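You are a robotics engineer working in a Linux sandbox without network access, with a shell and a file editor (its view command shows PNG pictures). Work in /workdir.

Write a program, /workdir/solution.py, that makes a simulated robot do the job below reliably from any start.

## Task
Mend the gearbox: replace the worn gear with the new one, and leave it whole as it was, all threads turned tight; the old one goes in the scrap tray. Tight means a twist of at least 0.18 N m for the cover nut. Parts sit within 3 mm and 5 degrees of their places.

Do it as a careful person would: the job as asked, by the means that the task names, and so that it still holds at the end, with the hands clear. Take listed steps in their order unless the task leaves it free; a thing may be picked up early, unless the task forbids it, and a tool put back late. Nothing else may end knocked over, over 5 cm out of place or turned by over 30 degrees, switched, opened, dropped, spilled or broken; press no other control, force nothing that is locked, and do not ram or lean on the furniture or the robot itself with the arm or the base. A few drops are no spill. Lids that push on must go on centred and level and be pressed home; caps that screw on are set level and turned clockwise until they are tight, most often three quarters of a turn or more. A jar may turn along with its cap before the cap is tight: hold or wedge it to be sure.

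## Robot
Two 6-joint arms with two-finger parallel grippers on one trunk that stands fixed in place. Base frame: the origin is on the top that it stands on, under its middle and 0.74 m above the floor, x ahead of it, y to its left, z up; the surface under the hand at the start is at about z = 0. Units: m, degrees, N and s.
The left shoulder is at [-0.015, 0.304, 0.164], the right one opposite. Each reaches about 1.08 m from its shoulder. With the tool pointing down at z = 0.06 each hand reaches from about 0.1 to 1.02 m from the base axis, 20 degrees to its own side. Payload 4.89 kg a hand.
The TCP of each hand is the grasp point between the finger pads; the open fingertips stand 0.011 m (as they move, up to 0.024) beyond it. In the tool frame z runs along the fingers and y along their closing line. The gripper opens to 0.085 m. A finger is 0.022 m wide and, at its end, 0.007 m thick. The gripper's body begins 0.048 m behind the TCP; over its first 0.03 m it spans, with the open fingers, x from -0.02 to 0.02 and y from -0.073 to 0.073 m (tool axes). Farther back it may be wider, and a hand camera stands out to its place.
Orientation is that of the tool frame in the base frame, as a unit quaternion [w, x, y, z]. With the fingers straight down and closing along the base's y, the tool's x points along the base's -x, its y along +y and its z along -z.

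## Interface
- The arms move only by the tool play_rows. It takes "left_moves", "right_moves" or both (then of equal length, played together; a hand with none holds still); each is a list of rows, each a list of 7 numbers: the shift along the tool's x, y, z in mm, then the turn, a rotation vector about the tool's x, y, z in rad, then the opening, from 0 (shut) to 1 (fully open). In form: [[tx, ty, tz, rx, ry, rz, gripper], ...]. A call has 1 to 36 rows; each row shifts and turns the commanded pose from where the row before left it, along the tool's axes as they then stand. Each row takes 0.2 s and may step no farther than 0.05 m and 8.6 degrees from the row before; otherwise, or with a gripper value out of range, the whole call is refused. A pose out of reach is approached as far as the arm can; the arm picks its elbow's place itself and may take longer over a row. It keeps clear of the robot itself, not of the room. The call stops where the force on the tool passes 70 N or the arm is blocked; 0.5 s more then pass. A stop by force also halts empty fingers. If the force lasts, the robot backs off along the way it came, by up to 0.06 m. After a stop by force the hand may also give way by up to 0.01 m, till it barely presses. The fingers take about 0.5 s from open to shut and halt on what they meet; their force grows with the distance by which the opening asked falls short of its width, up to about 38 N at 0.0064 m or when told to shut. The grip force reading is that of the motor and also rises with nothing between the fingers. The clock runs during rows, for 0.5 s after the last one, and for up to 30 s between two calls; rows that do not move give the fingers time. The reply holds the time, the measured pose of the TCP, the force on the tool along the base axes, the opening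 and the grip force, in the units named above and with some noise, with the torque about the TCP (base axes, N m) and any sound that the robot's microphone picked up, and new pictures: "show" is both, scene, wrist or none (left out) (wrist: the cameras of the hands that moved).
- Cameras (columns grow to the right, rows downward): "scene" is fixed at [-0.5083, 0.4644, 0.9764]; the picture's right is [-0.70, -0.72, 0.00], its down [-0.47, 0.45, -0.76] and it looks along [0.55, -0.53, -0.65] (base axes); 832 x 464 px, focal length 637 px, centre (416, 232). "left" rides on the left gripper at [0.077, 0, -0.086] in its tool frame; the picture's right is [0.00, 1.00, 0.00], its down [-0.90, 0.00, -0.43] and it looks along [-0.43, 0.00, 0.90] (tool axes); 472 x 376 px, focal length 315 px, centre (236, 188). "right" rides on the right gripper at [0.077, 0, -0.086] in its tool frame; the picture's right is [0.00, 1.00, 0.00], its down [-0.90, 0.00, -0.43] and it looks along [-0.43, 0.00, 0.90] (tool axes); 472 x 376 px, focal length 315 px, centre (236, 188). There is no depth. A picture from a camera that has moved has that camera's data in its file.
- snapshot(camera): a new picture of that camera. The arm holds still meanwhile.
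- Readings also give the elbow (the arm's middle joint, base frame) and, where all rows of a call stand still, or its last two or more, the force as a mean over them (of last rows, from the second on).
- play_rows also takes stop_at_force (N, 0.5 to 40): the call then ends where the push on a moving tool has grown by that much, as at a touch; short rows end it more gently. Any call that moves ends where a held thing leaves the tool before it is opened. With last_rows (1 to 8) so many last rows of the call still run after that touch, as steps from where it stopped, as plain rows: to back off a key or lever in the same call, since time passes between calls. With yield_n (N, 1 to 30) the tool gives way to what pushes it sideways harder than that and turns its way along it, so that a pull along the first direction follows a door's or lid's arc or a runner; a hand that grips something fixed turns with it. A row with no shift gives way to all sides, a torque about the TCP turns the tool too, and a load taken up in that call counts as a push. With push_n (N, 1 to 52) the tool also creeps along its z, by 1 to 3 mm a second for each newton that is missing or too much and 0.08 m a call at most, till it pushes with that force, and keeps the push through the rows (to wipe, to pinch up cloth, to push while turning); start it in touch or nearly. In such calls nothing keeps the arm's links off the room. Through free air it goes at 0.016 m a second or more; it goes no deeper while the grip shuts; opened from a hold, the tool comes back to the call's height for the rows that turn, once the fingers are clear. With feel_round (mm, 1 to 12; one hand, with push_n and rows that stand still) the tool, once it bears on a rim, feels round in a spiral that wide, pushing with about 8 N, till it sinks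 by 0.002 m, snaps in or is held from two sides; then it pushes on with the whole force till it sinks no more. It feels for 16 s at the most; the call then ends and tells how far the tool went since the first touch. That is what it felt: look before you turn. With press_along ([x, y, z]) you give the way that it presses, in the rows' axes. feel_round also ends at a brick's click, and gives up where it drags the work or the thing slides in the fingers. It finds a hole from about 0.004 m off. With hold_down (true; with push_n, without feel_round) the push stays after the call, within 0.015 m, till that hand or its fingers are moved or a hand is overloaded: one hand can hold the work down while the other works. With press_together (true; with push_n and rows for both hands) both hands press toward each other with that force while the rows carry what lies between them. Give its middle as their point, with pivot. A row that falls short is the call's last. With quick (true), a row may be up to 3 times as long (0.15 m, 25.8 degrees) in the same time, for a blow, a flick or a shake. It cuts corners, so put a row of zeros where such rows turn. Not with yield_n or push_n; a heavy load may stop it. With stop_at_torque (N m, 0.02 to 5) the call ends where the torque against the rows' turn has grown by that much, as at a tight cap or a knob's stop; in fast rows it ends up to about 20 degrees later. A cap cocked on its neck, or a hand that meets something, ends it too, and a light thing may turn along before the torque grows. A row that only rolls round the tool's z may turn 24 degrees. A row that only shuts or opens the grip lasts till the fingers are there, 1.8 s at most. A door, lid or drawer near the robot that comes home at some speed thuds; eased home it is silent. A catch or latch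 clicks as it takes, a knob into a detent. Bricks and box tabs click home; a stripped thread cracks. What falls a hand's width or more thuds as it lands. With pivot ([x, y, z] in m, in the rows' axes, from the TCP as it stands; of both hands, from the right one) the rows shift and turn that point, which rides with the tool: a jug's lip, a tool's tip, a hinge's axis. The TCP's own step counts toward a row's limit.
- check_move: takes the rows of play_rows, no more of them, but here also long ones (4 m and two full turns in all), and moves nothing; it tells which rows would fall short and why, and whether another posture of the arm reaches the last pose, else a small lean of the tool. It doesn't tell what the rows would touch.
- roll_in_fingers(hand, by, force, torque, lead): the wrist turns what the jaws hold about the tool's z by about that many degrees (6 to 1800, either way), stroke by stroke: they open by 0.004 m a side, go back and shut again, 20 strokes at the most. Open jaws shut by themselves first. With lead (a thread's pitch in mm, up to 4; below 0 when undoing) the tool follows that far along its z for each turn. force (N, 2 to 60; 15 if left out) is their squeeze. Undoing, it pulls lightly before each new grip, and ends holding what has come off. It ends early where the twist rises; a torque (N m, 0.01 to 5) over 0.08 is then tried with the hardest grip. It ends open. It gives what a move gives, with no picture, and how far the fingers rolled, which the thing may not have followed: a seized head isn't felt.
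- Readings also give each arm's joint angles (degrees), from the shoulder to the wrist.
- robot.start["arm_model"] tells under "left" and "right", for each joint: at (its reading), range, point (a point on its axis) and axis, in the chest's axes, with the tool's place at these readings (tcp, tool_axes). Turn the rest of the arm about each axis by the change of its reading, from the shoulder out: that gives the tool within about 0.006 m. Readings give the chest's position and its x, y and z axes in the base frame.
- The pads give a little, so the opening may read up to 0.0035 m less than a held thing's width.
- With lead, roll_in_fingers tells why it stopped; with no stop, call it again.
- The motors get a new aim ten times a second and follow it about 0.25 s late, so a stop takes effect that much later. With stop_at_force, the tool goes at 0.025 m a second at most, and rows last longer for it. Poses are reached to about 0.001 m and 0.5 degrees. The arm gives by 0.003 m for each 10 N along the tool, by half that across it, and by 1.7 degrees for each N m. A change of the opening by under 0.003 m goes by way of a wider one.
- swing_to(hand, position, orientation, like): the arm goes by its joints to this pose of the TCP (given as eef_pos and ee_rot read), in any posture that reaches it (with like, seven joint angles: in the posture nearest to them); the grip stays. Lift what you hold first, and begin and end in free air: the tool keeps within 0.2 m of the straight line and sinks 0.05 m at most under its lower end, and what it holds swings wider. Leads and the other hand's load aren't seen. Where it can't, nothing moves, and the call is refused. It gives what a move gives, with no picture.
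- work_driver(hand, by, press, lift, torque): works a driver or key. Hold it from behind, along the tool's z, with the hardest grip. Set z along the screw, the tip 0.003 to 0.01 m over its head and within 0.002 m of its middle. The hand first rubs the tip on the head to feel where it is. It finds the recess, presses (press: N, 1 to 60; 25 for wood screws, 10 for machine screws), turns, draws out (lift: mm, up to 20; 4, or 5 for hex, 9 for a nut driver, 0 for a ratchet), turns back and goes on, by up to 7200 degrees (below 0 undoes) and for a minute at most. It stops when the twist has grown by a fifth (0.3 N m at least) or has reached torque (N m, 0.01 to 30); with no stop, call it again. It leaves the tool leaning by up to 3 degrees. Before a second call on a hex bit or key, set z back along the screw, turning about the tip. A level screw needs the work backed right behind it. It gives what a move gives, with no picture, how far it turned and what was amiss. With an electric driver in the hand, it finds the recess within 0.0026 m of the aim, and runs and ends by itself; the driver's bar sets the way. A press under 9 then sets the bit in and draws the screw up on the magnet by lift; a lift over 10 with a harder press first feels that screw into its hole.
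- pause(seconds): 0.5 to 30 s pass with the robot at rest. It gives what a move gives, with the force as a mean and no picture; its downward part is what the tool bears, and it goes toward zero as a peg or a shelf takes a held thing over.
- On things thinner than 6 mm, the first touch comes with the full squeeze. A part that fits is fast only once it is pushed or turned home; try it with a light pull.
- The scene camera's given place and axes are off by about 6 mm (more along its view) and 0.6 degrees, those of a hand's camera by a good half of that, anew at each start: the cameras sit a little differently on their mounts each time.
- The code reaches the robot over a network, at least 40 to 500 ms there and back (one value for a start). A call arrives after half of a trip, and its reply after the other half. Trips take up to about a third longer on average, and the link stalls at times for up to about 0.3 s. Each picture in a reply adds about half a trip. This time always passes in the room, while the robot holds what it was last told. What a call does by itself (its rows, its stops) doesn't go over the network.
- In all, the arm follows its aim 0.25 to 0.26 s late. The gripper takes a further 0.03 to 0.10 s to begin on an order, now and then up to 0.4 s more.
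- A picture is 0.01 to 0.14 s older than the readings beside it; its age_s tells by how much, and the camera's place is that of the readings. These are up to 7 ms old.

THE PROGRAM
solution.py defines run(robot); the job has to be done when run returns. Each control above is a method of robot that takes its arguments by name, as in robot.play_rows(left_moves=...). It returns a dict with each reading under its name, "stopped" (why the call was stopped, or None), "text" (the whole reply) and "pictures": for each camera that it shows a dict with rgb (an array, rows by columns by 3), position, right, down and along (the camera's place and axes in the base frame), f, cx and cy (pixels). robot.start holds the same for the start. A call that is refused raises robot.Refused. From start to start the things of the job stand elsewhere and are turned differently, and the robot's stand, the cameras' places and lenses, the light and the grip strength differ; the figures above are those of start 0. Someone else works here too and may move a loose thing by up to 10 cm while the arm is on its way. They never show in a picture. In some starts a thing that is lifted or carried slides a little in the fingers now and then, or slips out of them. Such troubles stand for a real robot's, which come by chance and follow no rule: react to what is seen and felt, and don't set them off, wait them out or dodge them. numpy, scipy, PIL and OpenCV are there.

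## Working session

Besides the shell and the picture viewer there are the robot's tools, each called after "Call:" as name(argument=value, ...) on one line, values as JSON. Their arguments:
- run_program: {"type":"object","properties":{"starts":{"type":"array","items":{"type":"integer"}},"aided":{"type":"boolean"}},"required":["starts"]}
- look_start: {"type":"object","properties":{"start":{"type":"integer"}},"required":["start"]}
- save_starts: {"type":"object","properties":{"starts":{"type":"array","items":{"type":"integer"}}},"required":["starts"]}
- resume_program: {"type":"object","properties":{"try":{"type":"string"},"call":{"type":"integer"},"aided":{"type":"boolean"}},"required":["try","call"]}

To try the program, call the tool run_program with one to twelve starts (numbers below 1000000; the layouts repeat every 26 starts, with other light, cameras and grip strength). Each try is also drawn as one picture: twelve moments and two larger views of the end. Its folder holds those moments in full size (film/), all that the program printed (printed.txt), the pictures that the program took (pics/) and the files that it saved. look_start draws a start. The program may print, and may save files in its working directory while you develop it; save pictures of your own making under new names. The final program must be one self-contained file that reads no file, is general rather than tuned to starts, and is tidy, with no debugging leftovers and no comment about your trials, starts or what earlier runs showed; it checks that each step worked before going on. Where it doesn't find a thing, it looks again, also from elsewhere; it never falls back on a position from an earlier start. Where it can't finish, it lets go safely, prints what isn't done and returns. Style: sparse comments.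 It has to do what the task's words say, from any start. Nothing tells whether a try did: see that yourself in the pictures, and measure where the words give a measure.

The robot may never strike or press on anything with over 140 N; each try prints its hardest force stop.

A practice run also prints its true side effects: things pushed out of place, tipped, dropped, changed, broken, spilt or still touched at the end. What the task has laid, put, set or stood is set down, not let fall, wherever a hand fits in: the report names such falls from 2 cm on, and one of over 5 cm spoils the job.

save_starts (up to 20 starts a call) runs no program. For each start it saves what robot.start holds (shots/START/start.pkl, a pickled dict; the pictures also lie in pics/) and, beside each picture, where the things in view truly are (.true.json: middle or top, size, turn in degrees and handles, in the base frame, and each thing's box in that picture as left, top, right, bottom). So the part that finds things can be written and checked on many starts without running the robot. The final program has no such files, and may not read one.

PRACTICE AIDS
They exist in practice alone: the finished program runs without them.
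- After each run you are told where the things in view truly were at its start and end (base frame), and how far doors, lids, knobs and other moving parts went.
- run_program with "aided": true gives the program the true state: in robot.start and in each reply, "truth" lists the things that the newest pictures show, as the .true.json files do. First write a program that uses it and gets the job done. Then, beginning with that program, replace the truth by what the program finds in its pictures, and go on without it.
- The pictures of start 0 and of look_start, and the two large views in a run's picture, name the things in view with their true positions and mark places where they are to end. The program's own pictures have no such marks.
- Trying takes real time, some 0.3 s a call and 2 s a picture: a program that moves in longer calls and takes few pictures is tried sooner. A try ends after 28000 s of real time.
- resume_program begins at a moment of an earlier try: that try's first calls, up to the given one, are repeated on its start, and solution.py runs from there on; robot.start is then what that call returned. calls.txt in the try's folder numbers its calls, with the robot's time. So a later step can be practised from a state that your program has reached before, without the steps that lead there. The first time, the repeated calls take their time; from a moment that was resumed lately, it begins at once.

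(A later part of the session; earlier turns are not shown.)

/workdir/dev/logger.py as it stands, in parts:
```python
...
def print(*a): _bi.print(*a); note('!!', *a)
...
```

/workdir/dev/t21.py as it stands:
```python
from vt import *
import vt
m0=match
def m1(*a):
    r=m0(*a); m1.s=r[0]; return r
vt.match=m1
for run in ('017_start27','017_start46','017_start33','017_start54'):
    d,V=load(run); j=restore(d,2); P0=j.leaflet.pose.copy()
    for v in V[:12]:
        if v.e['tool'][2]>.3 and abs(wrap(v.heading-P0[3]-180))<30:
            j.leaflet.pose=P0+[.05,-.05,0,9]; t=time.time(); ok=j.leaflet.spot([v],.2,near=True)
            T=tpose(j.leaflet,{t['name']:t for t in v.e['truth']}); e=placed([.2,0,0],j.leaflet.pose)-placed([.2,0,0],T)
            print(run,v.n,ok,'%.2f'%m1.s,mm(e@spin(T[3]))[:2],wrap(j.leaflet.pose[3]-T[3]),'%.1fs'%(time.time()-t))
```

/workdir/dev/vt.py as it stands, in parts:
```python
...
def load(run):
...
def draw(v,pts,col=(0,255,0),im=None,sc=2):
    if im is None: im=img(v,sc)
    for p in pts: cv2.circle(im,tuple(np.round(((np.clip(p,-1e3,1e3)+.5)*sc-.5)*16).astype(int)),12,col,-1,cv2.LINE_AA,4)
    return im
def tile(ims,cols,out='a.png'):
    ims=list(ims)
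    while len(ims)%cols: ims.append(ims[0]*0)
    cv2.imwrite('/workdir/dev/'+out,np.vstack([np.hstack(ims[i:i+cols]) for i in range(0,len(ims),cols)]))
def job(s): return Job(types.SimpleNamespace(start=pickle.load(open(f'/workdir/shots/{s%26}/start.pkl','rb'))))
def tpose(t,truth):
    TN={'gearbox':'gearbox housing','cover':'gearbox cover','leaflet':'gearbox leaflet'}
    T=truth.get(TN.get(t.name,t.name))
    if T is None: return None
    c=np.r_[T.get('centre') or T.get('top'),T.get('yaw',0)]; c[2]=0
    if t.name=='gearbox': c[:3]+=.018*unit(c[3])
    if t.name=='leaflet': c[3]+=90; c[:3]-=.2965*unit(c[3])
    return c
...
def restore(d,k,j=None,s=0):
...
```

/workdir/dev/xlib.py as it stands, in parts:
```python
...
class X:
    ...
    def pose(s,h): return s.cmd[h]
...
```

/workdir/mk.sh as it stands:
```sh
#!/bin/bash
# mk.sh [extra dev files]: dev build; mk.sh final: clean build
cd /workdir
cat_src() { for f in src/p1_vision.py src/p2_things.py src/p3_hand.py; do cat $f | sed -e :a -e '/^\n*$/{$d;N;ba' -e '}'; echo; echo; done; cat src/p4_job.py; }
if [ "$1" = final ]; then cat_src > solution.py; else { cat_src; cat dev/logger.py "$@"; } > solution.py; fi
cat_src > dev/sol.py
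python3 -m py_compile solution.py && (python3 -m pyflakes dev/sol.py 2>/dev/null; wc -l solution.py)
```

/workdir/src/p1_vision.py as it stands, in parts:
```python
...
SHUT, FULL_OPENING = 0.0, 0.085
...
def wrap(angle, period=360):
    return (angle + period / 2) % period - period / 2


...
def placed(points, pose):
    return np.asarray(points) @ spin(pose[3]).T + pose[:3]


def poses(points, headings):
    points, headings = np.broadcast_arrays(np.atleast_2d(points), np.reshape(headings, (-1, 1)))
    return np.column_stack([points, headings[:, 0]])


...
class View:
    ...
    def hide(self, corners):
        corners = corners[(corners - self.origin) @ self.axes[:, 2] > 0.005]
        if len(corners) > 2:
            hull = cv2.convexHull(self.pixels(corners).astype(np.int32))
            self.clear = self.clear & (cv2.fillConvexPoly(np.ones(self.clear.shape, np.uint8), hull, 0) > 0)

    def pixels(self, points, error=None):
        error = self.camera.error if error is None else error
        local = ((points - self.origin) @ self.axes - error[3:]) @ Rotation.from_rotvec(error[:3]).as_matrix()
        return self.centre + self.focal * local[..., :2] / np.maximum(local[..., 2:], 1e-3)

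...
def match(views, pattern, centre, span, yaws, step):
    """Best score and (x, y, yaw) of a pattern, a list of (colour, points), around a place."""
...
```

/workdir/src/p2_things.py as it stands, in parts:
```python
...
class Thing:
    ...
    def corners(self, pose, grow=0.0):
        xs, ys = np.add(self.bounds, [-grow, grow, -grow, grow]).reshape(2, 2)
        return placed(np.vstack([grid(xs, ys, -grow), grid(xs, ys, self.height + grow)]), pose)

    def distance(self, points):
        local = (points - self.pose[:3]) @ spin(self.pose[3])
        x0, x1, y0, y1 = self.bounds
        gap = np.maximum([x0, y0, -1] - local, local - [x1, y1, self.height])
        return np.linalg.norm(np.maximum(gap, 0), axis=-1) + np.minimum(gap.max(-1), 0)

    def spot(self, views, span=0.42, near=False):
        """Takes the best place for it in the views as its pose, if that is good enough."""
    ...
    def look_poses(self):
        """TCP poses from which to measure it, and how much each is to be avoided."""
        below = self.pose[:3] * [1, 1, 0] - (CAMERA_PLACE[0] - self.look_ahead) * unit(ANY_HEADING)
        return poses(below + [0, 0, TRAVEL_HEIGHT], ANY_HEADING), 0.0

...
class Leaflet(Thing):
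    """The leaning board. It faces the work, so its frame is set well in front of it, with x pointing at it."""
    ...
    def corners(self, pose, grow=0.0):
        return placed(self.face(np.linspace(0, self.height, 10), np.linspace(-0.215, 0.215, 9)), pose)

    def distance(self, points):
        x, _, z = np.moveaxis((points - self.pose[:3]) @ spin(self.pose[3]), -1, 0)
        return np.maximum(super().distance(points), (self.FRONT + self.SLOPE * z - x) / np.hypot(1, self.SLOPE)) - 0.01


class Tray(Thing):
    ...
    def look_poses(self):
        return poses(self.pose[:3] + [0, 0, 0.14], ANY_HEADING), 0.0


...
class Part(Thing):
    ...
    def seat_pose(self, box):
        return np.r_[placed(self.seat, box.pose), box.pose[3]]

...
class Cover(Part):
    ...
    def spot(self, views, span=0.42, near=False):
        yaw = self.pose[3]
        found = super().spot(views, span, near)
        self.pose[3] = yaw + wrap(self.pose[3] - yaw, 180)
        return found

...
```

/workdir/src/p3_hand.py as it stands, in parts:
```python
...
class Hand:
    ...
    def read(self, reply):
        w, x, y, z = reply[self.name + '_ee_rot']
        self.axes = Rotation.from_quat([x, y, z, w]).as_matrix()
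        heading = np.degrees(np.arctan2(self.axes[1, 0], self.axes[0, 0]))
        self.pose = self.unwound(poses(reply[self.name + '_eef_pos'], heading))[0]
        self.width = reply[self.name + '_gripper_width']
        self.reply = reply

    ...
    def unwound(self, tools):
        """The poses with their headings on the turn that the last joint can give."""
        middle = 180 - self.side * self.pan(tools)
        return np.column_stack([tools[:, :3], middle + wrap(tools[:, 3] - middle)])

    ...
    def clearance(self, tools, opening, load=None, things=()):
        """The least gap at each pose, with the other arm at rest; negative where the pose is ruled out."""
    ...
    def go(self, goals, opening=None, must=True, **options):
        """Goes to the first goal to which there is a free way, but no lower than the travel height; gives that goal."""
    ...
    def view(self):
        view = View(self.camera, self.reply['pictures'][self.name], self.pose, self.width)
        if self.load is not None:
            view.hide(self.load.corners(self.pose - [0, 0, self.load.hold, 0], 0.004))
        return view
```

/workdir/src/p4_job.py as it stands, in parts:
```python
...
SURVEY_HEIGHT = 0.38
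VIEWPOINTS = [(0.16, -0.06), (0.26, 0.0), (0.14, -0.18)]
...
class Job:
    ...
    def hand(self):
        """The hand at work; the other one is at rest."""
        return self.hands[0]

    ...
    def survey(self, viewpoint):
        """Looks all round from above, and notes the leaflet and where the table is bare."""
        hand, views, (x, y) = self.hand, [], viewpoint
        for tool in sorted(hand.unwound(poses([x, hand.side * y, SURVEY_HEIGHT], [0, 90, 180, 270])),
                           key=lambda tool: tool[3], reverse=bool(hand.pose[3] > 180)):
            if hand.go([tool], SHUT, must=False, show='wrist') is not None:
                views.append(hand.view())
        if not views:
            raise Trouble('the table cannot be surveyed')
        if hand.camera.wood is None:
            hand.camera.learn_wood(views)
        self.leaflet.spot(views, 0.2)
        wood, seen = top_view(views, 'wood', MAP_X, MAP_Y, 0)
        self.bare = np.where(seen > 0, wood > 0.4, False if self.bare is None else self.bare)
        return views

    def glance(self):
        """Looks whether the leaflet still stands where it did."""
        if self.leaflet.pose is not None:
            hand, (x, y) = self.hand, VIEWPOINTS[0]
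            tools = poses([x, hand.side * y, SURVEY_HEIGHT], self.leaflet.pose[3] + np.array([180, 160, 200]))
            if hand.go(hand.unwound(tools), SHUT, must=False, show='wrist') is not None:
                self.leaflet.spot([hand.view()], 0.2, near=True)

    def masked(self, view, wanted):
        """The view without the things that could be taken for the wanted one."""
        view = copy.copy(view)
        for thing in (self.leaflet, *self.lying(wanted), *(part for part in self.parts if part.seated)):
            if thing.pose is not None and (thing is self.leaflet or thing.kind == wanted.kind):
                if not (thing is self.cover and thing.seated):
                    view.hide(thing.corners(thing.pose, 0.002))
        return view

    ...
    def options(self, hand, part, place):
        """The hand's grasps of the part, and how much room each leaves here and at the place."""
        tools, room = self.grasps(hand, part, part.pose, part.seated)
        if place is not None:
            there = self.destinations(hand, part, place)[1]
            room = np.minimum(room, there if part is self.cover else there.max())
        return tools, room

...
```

```bash
cd /workdir/dev; sed -i "s/SimpleNamespace(start=/SimpleNamespace(Refused=KeyError,start=/g" vt.py; python3 t21.py
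```

```text
017_start27 11 True 0.77 [4.6 6.6] -2.0 1.1s
017_start27 29 True 0.73 [ 7.5 13.2] -2.0 1.2s
017_start46 9 True 0.84 [  4.6 -10.8] 0.0 0.8s
017_start46 29 True 0.74 [-8.8  5.7] 3.0 0.8sTraceback (most recent call last):
  File "/workdir/dev/t21.py", line 12, in <module>
    T=tpose(j.leaflet,{t['name']:t for t in v.e['truth']}); e=placed([.2,0,0],j.leaflet.pose)-placed([.2,0,0],T)
                                                                                              ~~~~~~^^^^^^^^^^^^
  File "<string>", line 57, in placed
TypeError: 'NoneType' object is not subscriptable
```

```bash
cd /workdir/dev; sed -i "s/T=tpose(j.leaflet,{t\['name'\]:t for t in v.e\['truth'\]})/T=tpose(j.leaflet,{**d['truth'],**{t['name']:t for t in v.e['truth']}})/" t21.py; python3 t21.py | tail -4; python3 - <<'EOF'
from vt import *
d,V=load('017_start33'); j=restore(d,2); P0=j.leaflet.pose
ims=[]
for v in V[:12]:
    if v.e['tool'][2]>.3 and abs(wrap(v.heading-P0[3]-180))<30:
        im=None
        for (c,p),col in zip(j.leaflet.pattern,[(0,255,0),(0,0,255),(255,0,255),(0,255,0),(255,0,0)]): im=draw(v,v.pixels(placed(p,P0)),col,im,sc=1)
        ims.append(im)
tile(ims,2)
EOF
```

```text
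017_start33 7 False 0.60 [-57.6  71.3] 11.0 1.0s
017_start33 33 True 0.62 [-162.    18.3] 26.0 1.0s
017_start54 9 True 0.81 [ 8.2 -4.4] -3.0 0.9s
017_start54 31 True 0.79 [-2.9 10.5] 0.0 0.9s
```

View /workdir/dev/a.png

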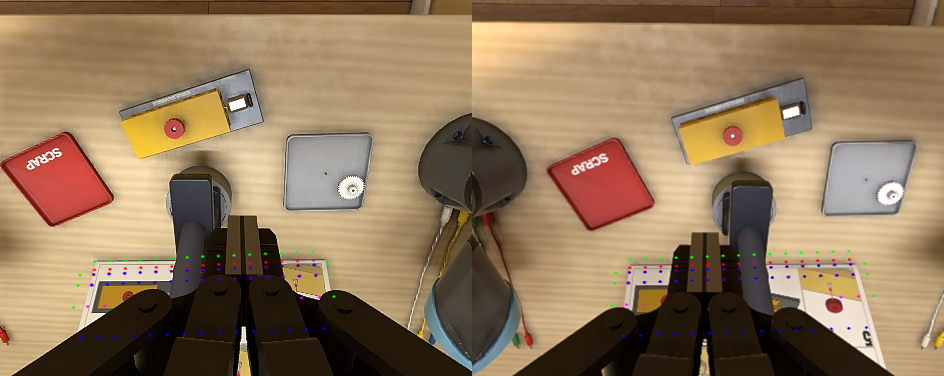

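```bash
cd /workdir/dev; cat > t22.py <<'EOF'
from vt import *
import glob
L=pickle.load(open('layouts.pkl','rb'))
def scores(views,pattern,T):
    good=match(views,pattern,T,.03,T[3]+np.arange(-6,7,3),.004)[0]
    W=[]
    for v in views:
        v=copy.copy(v); v.hide(lf.corners(T)); W.append(v)
    return good,match(W,pattern,(.15,0),.2,np.arange(0,360,6),.006)
lf=Leaflet()
for run in sorted(glob.glob('../runs/01[457]_*')):
    run=run.split('/')[-1]; s=int(run.split('start')[1]); d,V=load(run)
    T=tpose(lf,L[s%26]) 
    if T is None: T=tpose(lf,d['truth'])
    if T is None: print(run,'no truth'); continue
    S=[v for v in V if v.e['tool'][2]>.3][:4]
    g,b=scores(S,lf.pattern,T)
    one=[v for v in S if abs(wrap(v.heading-T[3]-180))<30]
    g1,b1=scores(one,lf.pattern,T) if one else (0,(0,0))
    print(run,'%.2f vs %.2f'%(g,b[0]),np.round(b[1],2),'| single %.2f vs %.2f'%(g1,b1[0]))
EOF
python3 t22.py
```

```text
014_start28 0.81 vs 0.65 [ 0.3 -0.1 84. ] | single 0.75 vs 0.68
014_start32 no truth
014_start33 0.71 vs 0.58 [  0.3  -0.2 210. ] | single 0.40 vs 0.60
014_start35 0.76 vs 0.57 [  0.3   0.2 150. ] | single 0.71 vs 0.65Traceback (most recent call last):
  File "/workdir/dev/t22.py", line 17, in <module>
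    g,b=scores(S,lf.pattern,T)
        ~~~~~~^^^^^^^^^^^^^^^^
  File "/workdir/dev/t22.py", line 5, in scores
    good=match(views,pattern,T,.03,T[3]+np.arange(-6,7,3),.004)[0]
         ~~~~~^^^^^^^^^^^^^^^^^^^^^^^^^^^^^^^^^^^^^^^^^^^^^^^^^
  File "<string>", line 205, in match
  File "<string>", line 205, in <genexpr>
IndexError: too many indices for array: array is 1-dimensional, but 3 were indexed
```

```bash
cd /workdir; python3 - <<'EOF'
def sub(s,a,b):
    assert a in s, a
    return s.replace(a,b)
def between(s,a,b,new):
    i=s.index(a); k=s.index(b,i) if b else len(s)
    return s[:i]+new+s[k:]
p='src/p4_job.py'; s=open(p).read()
s=sub(s,"        self.leaflet.spot(views, 0.2)\n","        self.spot_leaflet(views)\n")
s=between(s,"    def glance","    def masked",'''    def spot_leaflet(self, views, near=False):
        before = self.leaflet.pose
        if self.leaflet.spot(views, 0.2, near) and self.box.pose is not None:
            if self.leaflet.distance(self.box.pose[:3]) < 0.02:
                self.leaflet.pose = before

    def glance(self):
        """Looks where the leaflet stands now, unless it is far from the work."""
        if self.leaflet.pose is not None and self.leaflet.distance(self.box.pose[:3]) < 0.2:
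            hand, (x, y) = self.hand, VIEWPOINTS[0]
            tools = poses([x, hand.side * y, SURVEY_HEIGHT], self.leaflet.pose[3] + np.array([180, 160, 200]))
            if hand.go(hand.unwound(tools), SHUT, must=False, show='wrist') is not None:
                self.spot_leaflet([hand.view()], near=True)

''')
open(p,'w').write(s)
EOF
./mk.sh; cd dev; cat > t8.py <<'EOF'
from vt import *
L=pickle.load(open('layouts.pkl','rb'))
for s,T in L.items():
    j=job(s)
    for t in (j.leaflet,j.box,j.scrap,j.new): t.pose=tpose(t,T)
    for p in j.parts[:4]: p.pose=p.seat_pose(j.box)
    o=[]
    for h in j.hands:
        f=lambda a:'%4d'%max(-99,a.max()*1000)
        lk=lambda t:f(h.clearance(h.unwound(t.look_poses()[0]),.085))
        op=lambda p,pl=None:f(j.options(h,p,pl)[1])
        o.append(f'{h.name[0]} nut{op(j.nut)} cov{op(j.cover)} idl{op(j.idler)} worn{op(j.worn)}{op(j.worn,j.scrap)} new{op(j.new)}{op(j.new,j.box)} lk{lk(j.box)}{lk(j.new)}{lk(j.scrap)}')
    print('%2d'%s,'%4.0f'%(j.leaflet.distance(j.box.pose[:3])*1000 if j.leaflet.pose is not None else -1),' | '.join(o))
EOF
python3 t8.py
```

```text
1306 solution.py
 0  203 l nut  47 cov  38 idl  43 worn  43  30 new -99 -99 lk  56 -10  48 | r nut  47 cov  38 idl  43 worn  43 -99 new  36  36 lk  56  51 -99
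 1  172 l nut  39 cov  31 idl  36 worn  36  30 new  18  18 lk  50  35  42 | r nut  39 cov  31 idl  36 worn  36 -56 new  18  18 lk  54  38 -79
 2  136 l nut  32 cov  24 idl  28 worn  26  26 new -99 -99 lk  54 -99  53 | r nut  32 cov  24 idl  28 worn  26 -99 new  42  26 lk  32  44 -63
 3  124 l nut  29 cov  23 idl  27 worn  31  31 new -99 -99 lk  57  -4  44 | r nut  29 cov  23 idl  27 worn  31 -99 new  41  31 lk  41  60 -19
 4  145 l nut  34 cov  26 idl  30 worn  31  31 new -99 -99 lk  62  16  57 | r nut  34 cov  26 idl  30 worn  31 -99 new  22  22 lk  42  40 -55
 5  213 l nut  48 cov  35 idl  47 worn  44  44 new  10  10 lk  59  25  55 | r nut  17 cov  17 idl  17 worn  41 -99 new  10  10 lk  26  30 -85
 6   -1 l nut  83 cov  61 idl  83 worn  85 -99 new   5   5 lk  89  70 -99 | r nut  64 cov  61 idl  64 worn  44  36 new -99 -99 lk  86 -81  36
 7  249 l nut  20 cov  20 idl  20 worn  20 -99 new  25  20 lk  22  28 -99 | r nut  16 cov  16 idl  16 worn  16  16 new -99 -99 lk  20 -99  24
 8  164 l nut  37 cov  30 idl  35 worn  32  32 new -99 -99 lk  60  11  60 | r nut  37 cov  30 idl  35 worn  32 -99 new  28  28 lk  37  40 -90
 9   96 l nut  23 cov  16 idl  20 worn  20  20 new  21  20 lk  48  40  44 | r nut  23 cov  16 idl  20 worn  20 -99 new  21  20 lk  52  42 -99
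10  147 l nut  34 cov  27 idl  32 worn  35  34 new -99 -99 lk  65 -81  52 | r nut  34 cov  27 idl  32 worn  35 -99 new  23  23 lk  57  57 -99
11  166 l nut  38 cov  31 idl  36 worn  32  32 new -99 -99 lk  61 -77  53 | r nut  38 cov  31 idl  36 worn  32 -99 new  55  32 lk  60  56  16
12  165 l nut  37 cov  30 idl  35 worn  33  32 new -99 -99 lk  59 -30  39 | r nut  37 cov  30 idl  35 worn  33 -99 new  49  33 lk  53  63   3
13  231 l nut  18 cov  18 idl  18 worn  19 -99 new   8   8 lk  16  22 -99 | r nut  27 cov  27 idl  27 worn  27  26 new -99 -99 lk  28 -99  26
14  178 l nut  41 cov  33 idl  38 worn  39  30 new  15  15 lk  62  35  42 | r nut  41 cov  33 idl  38 worn  39 -31 new  15  15 lk  52  35 -54
15  228 l nut  45 cov  15 idl  34 worn  39  39 new  19  19 lk  60  37  56 | r nut  45 cov  15 idl  34 worn  39 -99 new  19  19 lk  48  38 -99
16  116 l nut  28 cov  20 idl  24 worn  24  24 new -99 -99 lk  55 -96  35 | r nut  28 cov  20 idl  24 worn  24 -99 new  15  15 lk  31  51 -43
17  201 l nut  46 cov  38 idl  44 worn  41  10 new  17  17 lk  56  36  32 | r nut  46 cov  38 idl  44 worn  41 -99 new  17  17 lk  58  36 -99
18  156 l nut  36 cov  28 idl  33 worn  33  33 new  16  16 lk  67  53  48 | r nut  36 cov  28 idl  33 worn  33 -99 new  16  16 lk  69  55 -99
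19  114 l nut  27 cov  19 idl  23 worn  21  21 new  -5  -5 lk  53  11  45 | r nut  27 cov  19 idl  23 worn  21 -99 new   5   5 lk  42  27 -33
20  109 l nut  26 cov  18 idl  22 worn  22  22 new -99 -99 lk  53 -95  39 | r nut  26 cov  18 idl  22 worn  22 -99 new  48  22 lk  30  54 -61
21   88 l nut  22 cov  14 idl  18 worn  19  19 new -99 -99 lk  49 -35  44 | r nut  22 cov  14 idl  18 worn  19 -99 new  28  19 lk  25  43 -99
22  172 l nut  39 cov  32 idl  37 worn  39  30 new -99 -99 lk  65  31  43 | r nut  39 cov  32 idl  37 worn  39 -42 new  11  11 lk  55  31 -64
23  119 l nut  29 cov  20 idl  25 worn  22  22 new -99 -99 lk  53 -12  54 | r nut  29 cov  20 idl  25 worn  22 -99 new  37  22 lk  40  52 -99
24  115 l nut  28 cov  19 idl  23 worn  22  22 new -99 -99 lk  61  19  59 | r nut  28 cov  19 idl  23 worn  22 -99 new  18  18 lk  45  30 -99
25  194 l nut  45 cov  37 idl  43 worn  39  39 new   6   6 lk  56  23  56 | r nut  33 cov  33 idl  33 worn  39 -99 new   6   6 lk  36  28 -43
```

Call:
run_program(starts=[54,58,62,67], aided=true)

```text
start 54: the program ran to its end; ended at 622 s after 377 calls; force stops 0; side effects: none; picture: runs/018_start54/film.png
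truly, at the start (base frame, m): gearbox housing middle [0.174, -0.006, 0.029], turned -99.0 degrees; new gear middle [0.057, 0.234, 0.009], turned 166.0 degrees; gearbox cover middle [0.171, -0.024, 0.04], turned -99.0 degrees; cover nut middle [0.171, -0.024, 0.054], turned -99.0 degrees; worn gear middle [0.175, 0.002, 0.028], turned -99.0 degrees; scrap tray top [0.163, -0.227, 0.004], turned -119.0 degrees; red jack plug middle [0.538, -0.431, 0.006], turned -90.0 degrees; green jack plug middle [0.538, -0.459, 0.006], turned -90.0 degrees; white jack plug middle [0.538, 0.411, 0.006], turned -90.0 degrees; red patch lead middle [0.385, -0.43, 0.003]; gearbox leaflet middle [0.421, -0.036, 0.133], turned -78.0 degrees; yellow jack plug middle [0.538, 0.441, 0.006], turned -90.0 degrees; green patch lead middle [0.385, -0.46, 0.003]; white patch lead middle [0.385, 0.41, 0.003]
truly, at the end (base frame, m): gearbox housing middle [0.173, -0.006, 0.029], turned -100.0 degrees; new gear middle [0.174, 0.002, 0.028], turned -116.0 degrees; gearbox cover middle [0.17, -0.024, 0.039], turned -100.0 degrees; cover nut middle [0.17, -0.023, 0.054], turned -161.0 degrees; worn gear middle [0.16, -0.228, 0.013], turned -107.0 degrees; scrap tray top [0.163, -0.227, 0.004], turned -119.0 degrees; gearbox leaflet middle [0.421, -0.036, 0.133], turned -78.0 degrees; scrap tray middle [0.163, -0.227, 0.006], turned -119.0 degrees; spares tray middle [0.143, 0.191, 0.006], turned -90.0 degrees; red jack plug middle [0.232, -0.431, 0.006], turned -90.0 degrees; green jack plug middle [0.232, -0.459, 0.006], turned -90.0 degrees; red patch lead middle [0.385, -0.43, 0.003]
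Trouble: the fingers missed the idler.
The cover nut is tight at 0.29 N m.
The gearbox is mended.
clock 622.0 calls 377 cpu 39

start 58: the program ran to its end; ended at 72 s after 33 calls; force stops 0; side effects: none; picture: runs/018_start58/film.png
truly, at the start (base frame, m): gearbox housing middle [0.166, -0.003, 0.029], turned 98.0 degrees; new gear middle [0.029, -0.159, 0.013], turned 124.0 degrees; gearbox cover middle [0.164, 0.015, 0.04], turned 98.0 degrees; cover nut middle [0.164, 0.015, 0.054], turned 98.0 degrees; scrap tray top [0.036, 0.221, 0.004], turned 102.0 degrees
truly, at the end (base frame, m): gearbox housing middle [0.166, -0.003, 0.029], turned 98.0 degrees; new gear middle [0.029, -0.159, 0.013], turned 124.0 degrees; gearbox cover middle [0.164, 0.015, 0.04], turned 98.0 degrees; cover nut middle [0.164, 0.015, 0.054], turned 98.0 degrees; scrap tray top [0.036, 0.221, 0.004], turned 102.0 degrees; scrap tray middle [0.036, 0.221, 0.006], turned 102.0 degrees
Trouble: the right camera could not be checked.
Trouble: the table cannot be surveyed.
Trouble: the table cannot be surveyed.
Trouble: the table cannot be surveyed.
Trouble: the table cannot be surveyed.
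Trouble: the table cannot be surveyed.
Not done: find the things; take off the cover nut; take off the cover; take off the idler; put the worn gear in the scrap tray; put on the new gear; put on the idler; put on the cover; put on the cover nut; tighten the cover nut.
clock 72.1 calls 33 cpu 15

start 62: the program ran to its end; ended at 649 s after 405 calls; force stops 0; side effects: none; picture: runs/018_start62/film.png
truly, at the start (base frame, m): gearbox housing middle [0.184, -0.112, 0.029], turned -41.0 degrees; new gear middle [0.052, 0.163, 0.009], turned 79.0 degrees; gearbox cover middle [0.197, -0.123, 0.04], turned -41.0 degrees; cover nut middle [0.197, -0.123, 0.054], turned -41.0 degrees; scrap tray top [0.195, -0.306, 0.004], turned -106.0 degrees; gearbox leaflet middle [0.457, -0.122, 0.133], turned -77.0 degrees; green patch lead middle [0.385, -0.56, 0.003]; red patch lead middle [0.385, -0.53, 0.003]; green jack plug middle [0.538, -0.559, 0.006], turned -90.0 degrees; red jack plug middle [0.538, -0.531, 0.006], turned -90.0 degrees; spares tray middle [0.186, 0.074, 0.006], turned -84.0 degrees; yellow patch lead middle [0.385, 0.34, 0.003]; white jack plug middle [0.538, 0.311, 0.006], turned -90.0 degrees; scrap tray middle [0.195, -0.306, 0.006], turned -106.0 degrees
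truly, at the end (base frame, m): gearbox housing middle [0.183, -0.11, 0.029], turned -41.0 degrees; gearbox cover middle [0.197, -0.123, 0.039], turned -41.0 degrees; cover nut middle [0.197, -0.122, 0.054], turned 17.0 degrees; worn gear middle [0.196, -0.309, 0.013], turned -30.0 degrees; scrap tray top [0.195, -0.306, 0.004], turned -106.0 degrees; gearbox leaflet middle [0.457, -0.122, 0.133], turned -77.0 degrees; spares tray middle [0.186, 0.074, 0.006], turned -84.0 degrees; scrap tray middle [0.195, -0.306, 0.006], turned -106.0 degrees; white jack plug middle [0.232, 0.311, 0.006], turned -90.0 degrees; white patch lead middle [0.385, 0.31, 0.003]; yellow jack plug middle [0.232, 0.341, 0.006], turned -90.0 degrees
The cover nut is tight at 0.29 N m.
The gearbox is mended.
clock 649.0 calls 405 cpu 34

start 67: the program ran to its end; ended at 690 s after 351 calls; force stops 0; side effects: none; picture: runs/018_start67/film.png
truly, at the start (base frame, m): gearbox housing middle [0.109, 0.038, 0.029], turned -89.0 degrees; new gear middle [0.246, 0.129, 0.009], turned -123.0 degrees; gearbox cover middle [0.109, 0.02, 0.04], turned -89.0 degrees; cover nut middle [0.109, 0.02, 0.054], turned -89.0 degrees; scrap tray top [0.138, -0.168, 0.004], turned -81.0 degrees; gearbox leaflet middle [0.444, 0.008, 0.133], turned -90.0 degrees; white jack plug middle [0.538, 0.461, 0.006], turned -90.0 degrees; yellow jack plug middle [0.538, 0.491, 0.006], turned -90.0 degrees; white patch lead middle [0.385, 0.46, 0.003]; blue jack plug middle [0.538, 0.521, 0.006], turned -90.0 degrees; yellow patch lead middle [0.385, 0.49, 0.003]; blue patch lead middle [0.385, 0.52, 0.003]; red jack plug middle [0.538, -0.381, 0.006], turned -90.0 degrees; white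 jack plug middle [0.232, 0.461, 0.006], turned -90.0 degrees; yellow jack plug middle [0.232, 0.491, 0.006], turned -90.0 degrees; green jack plug middle [0.538, -0.409, 0.006], turned -90.0 degrees
truly, at the end (base frame, m): gearbox housing middle [0.109, 0.036, 0.029], turned -89.0 degrees; gearbox cover middle [0.109, 0.018, 0.039], turned -89.0 degrees; cover nut middle [0.109, 0.018, 0.054], turned 91.0 degrees; worn gear middle [0.141, -0.172, 0.013], turned -28.0 degrees; scrap tray top [0.138, -0.168, 0.004], turned -81.0 degrees; scrap tray middle [0.138, -0.168, 0.006], turned -81.0 degrees; gearbox leaflet middle [0.444, 0.008, 0.133], turned -90.0 degrees; spares tray middle [0.142, 0.244, 0.006], turned -91.0 degrees; red jack plug middle [0.232, -0.381, 0.006], turned -90.0 degrees; green jack plug middle [0.232, -0.409, 0.006], turned -90.0 degrees
The cover nut is tight at 0.27 N m.
The gearbox is mended.
clock 689.5 calls 351 cpu 27
```

```bash
cd /workdir; ls; ls runs | tail -20; cat mk.sh; wc -l src/*; cat runs/018_start58/trace.txt | head -80; cat runs/018_start58/printed.txt
```

```text
__pycache__
dev
mk.sh
pics
runs
shots
solution.py
src
start0
014_start32
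014_start33
014_start35
014_start36
014_start42
014_start45
014_start47
015_start33
015_start46
016_start27
016_start33
016_start46
017_start27
017_start33
017_start46
017_start54
018_start54
018_start58
018_start62
018_start67
#!/bin/bash
# mk.sh [extra dev files]: dev build; mk.sh final: clean build
cd /workdir
cat_src() { for f in src/p1_vision.py src/p2_things.py src/p3_hand.py; do cat $f | sed -e :a -e '/^\n*$/{$d;N;ba' -e '}'; echo; echo; done; cat src/p4_job.py; }
if [ "$1" = final ]; then cat_src > solution.py; else { cat_src; cat dev/logger.py "$@"; } > solution.py; fi
cat_src > dev/sol.py
python3 -m py_compile solution.py && (python3 -m pyflakes dev/sol.py 2>/dev/null; wc -l solution.py)
  279 src/p1_vision.py
  215 src/p2_things.py
  274 src/p3_hand.py
  449 src/p4_job.py
 1217 total
== STEP get_ready after call 0 clock 0
   #1 1s l r2  [475.  296.9 379.4] az180.0 t0.1 F [-0.3, -0.1, 0.4] T -0.02 w84.9 
   #2 2s r r3  [ 605.7 -132.3  379.9] az180.0 t0.0 F [0.9, -0.1, -0.4] T 0.0 w85.1 
use left
   #4 6s r r10  [265.4  -1.  420.1] az180.0 t0.1 F [0.1, 0.1, -0.3] T -0.04 w85.1 
   #5 9s r r13  [  -5.4 -160.8  705.8] az180.0 t0.4 F [0.2, -0.3, -0.7] T -0.01 w85.1 
== STEP check_cameras after call 5 clock 9.0
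use left
survey 
   #7 15s l r25 show=wrist [160.9 -58.9 380.4] az-0.0 t0.2 F [-0.5, -1.2, 1.5] T -0.01 w0.2 
   #9 19s l r13 show=wrist [160.7 -61.6 382.1] az90.0 t0.5 F [-0.4, 0.6, -0.8] T 0.01 w0.2 
   #11 23s l r13 show=wrist [159.6 -58.8 379.4] az-180.0 t0.5 F [-0.3, 0.3, -0.2] T -0.03 w0.2 
   #13 27s l r13 show=wrist [160.2 -61.1 379. ] az-90.2 t0.4 F [-0.4, 0.4, 0.3] T -0.03 w0.2 
    match 0.76
  > spot leaflet True [ 82. -68.   0. 165.]
    match 0.92
  > spot gearbox True [162.  12.   0. 100.] err [-1.5 -2.8] 2.0
    match 0.94
  > spot scrap tray True [ 34. 220.   0.  12.] err [-2. -1.] -90.0
    match 0.94
  > spot new gear True [  30. -160.    0.    0.] err [ 1. -1.] -124.0
calibrate
   #15 33s l r11 show=wrist [217.1  21.4 138.1] az-169.8 t0.4 F [-0.1, -0.8, 0.5] T -0.02 w84.9 
   #17 35s l r4 show=wrist [226.9 -15.7 220.8] az-169.7 t0.3 F [-0.4, 0.8, 0.0] T 0.01 w84.9 
   #19 41s l r24 show=wrist [112.9 -36.  221.3] az9.6 t0.4 F [0.2, -0.2, 0.2] T 0.02 w84.9 
   #21 43s l r4 show=wrist [103.   -0.6 137.9] az10.2 t0.1 F [-0.2, 0.3, 0.6] T -0.01 w84.9 
    match 0.93
  > spot gearbox True [164.  14.   0.  97.] err [ 0.5 -0.8] -1.0
    outline 0.97 CAL [0.07, 0.1, 0.16] [-1.1 -0.  -5.3]
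use right
   #23 50s l r23  [269.6   2.2 422. ] az179.7 t0.5 F [-0.4, 1.1, 0.4] T -0.02 w84.9 
   #24 54s l r13  [ -7.2 156.4 704. ] az-179.9 t0.4 F [0.1, 0.0, -0.4] T -0.02 w84.9 
survey 
   #25 57s r r13  [267.8   0.4 416.2] az180.0 t0.7 F [0.2, -0.2, 0.6] T 0.03 w85.1 
   #27 61s r r13 show=wrist [157.2  62.6 380.7] az89.9 t0.2 F [0.2, 0.3, -0.7] T -0.01 w0.0 
   #29 64s r r13 show=wrist [160.6  58.6 379.2] az-179.9 t0.3 F [0.3, -0.3, -0.3] T 0.02 w0.0 
   #31 68s r r13 show=wrist [159.7  59.9 381.2] az-90.0 t0.1 F [-0.2, -0.1, 0.5] T 0.0 w0.0 
   #33 72s r r13 show=wrist [160.6  60.  380.6] az0.0 t0.3 F [-0.5, 0.3, -0.2] T 0.0 w0.0 
    match 0.61
  > spot leaflet True [270. -88.   0. 198.] err [186.3 -22.3] 32.0
    match 0.76
  > spot gearbox True [166.  12.   0.  95.] err [ 2.5 -2.8] -3.0
    match 0.91
  > spot scrap tray True [ 34. 220.   0.  12.] err [-2. -1.] -90.0
    match 0.75
  > spot new gear True [-190.   20.    0.    0.] err [-219.  179.] -124.0
calibrate
!! Trouble: the right camera could not be checked.
recover
use right
survey 
!! Trouble: the table cannot be surveyed.
recover
use right
survey 
!! Trouble: the table cannot be surveyed.
recover
use right
survey 
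!! Trouble: the table cannot be surveyed.
recover
use right
survey 
!! Trouble: the table cannot be surveyed.
recover
use right
survey 
!! Trouble: the table cannot be surveyed.
!! Not done: find the things; take off the cover nut; take off the cover; take off the idler; put the worn gear in the scrap tray; put on the new gear; put on the idler; put on the cover; put on the cover nut; tighten the cover nut.
!! clock 72.1 calls 33 cpu 15
Trouble: the right camera could not be checked.
Trouble: the table cannot be surveyed.
Trouble: the table cannot be surveyed.
Trouble: the table cannot be surveyed.
Trouble: the table cannot be surveyed.
Trouble: the table cannot be surveyed.
Not done: find the things; take off the cover nut; take off the cover; take off the idler; put the worn gear in the scrap tray; put on the new gear; put on the idler; put on the cover; put on the cover nut; tighten the cover nut.
clock 72.1 calls 33 cpu 15
```

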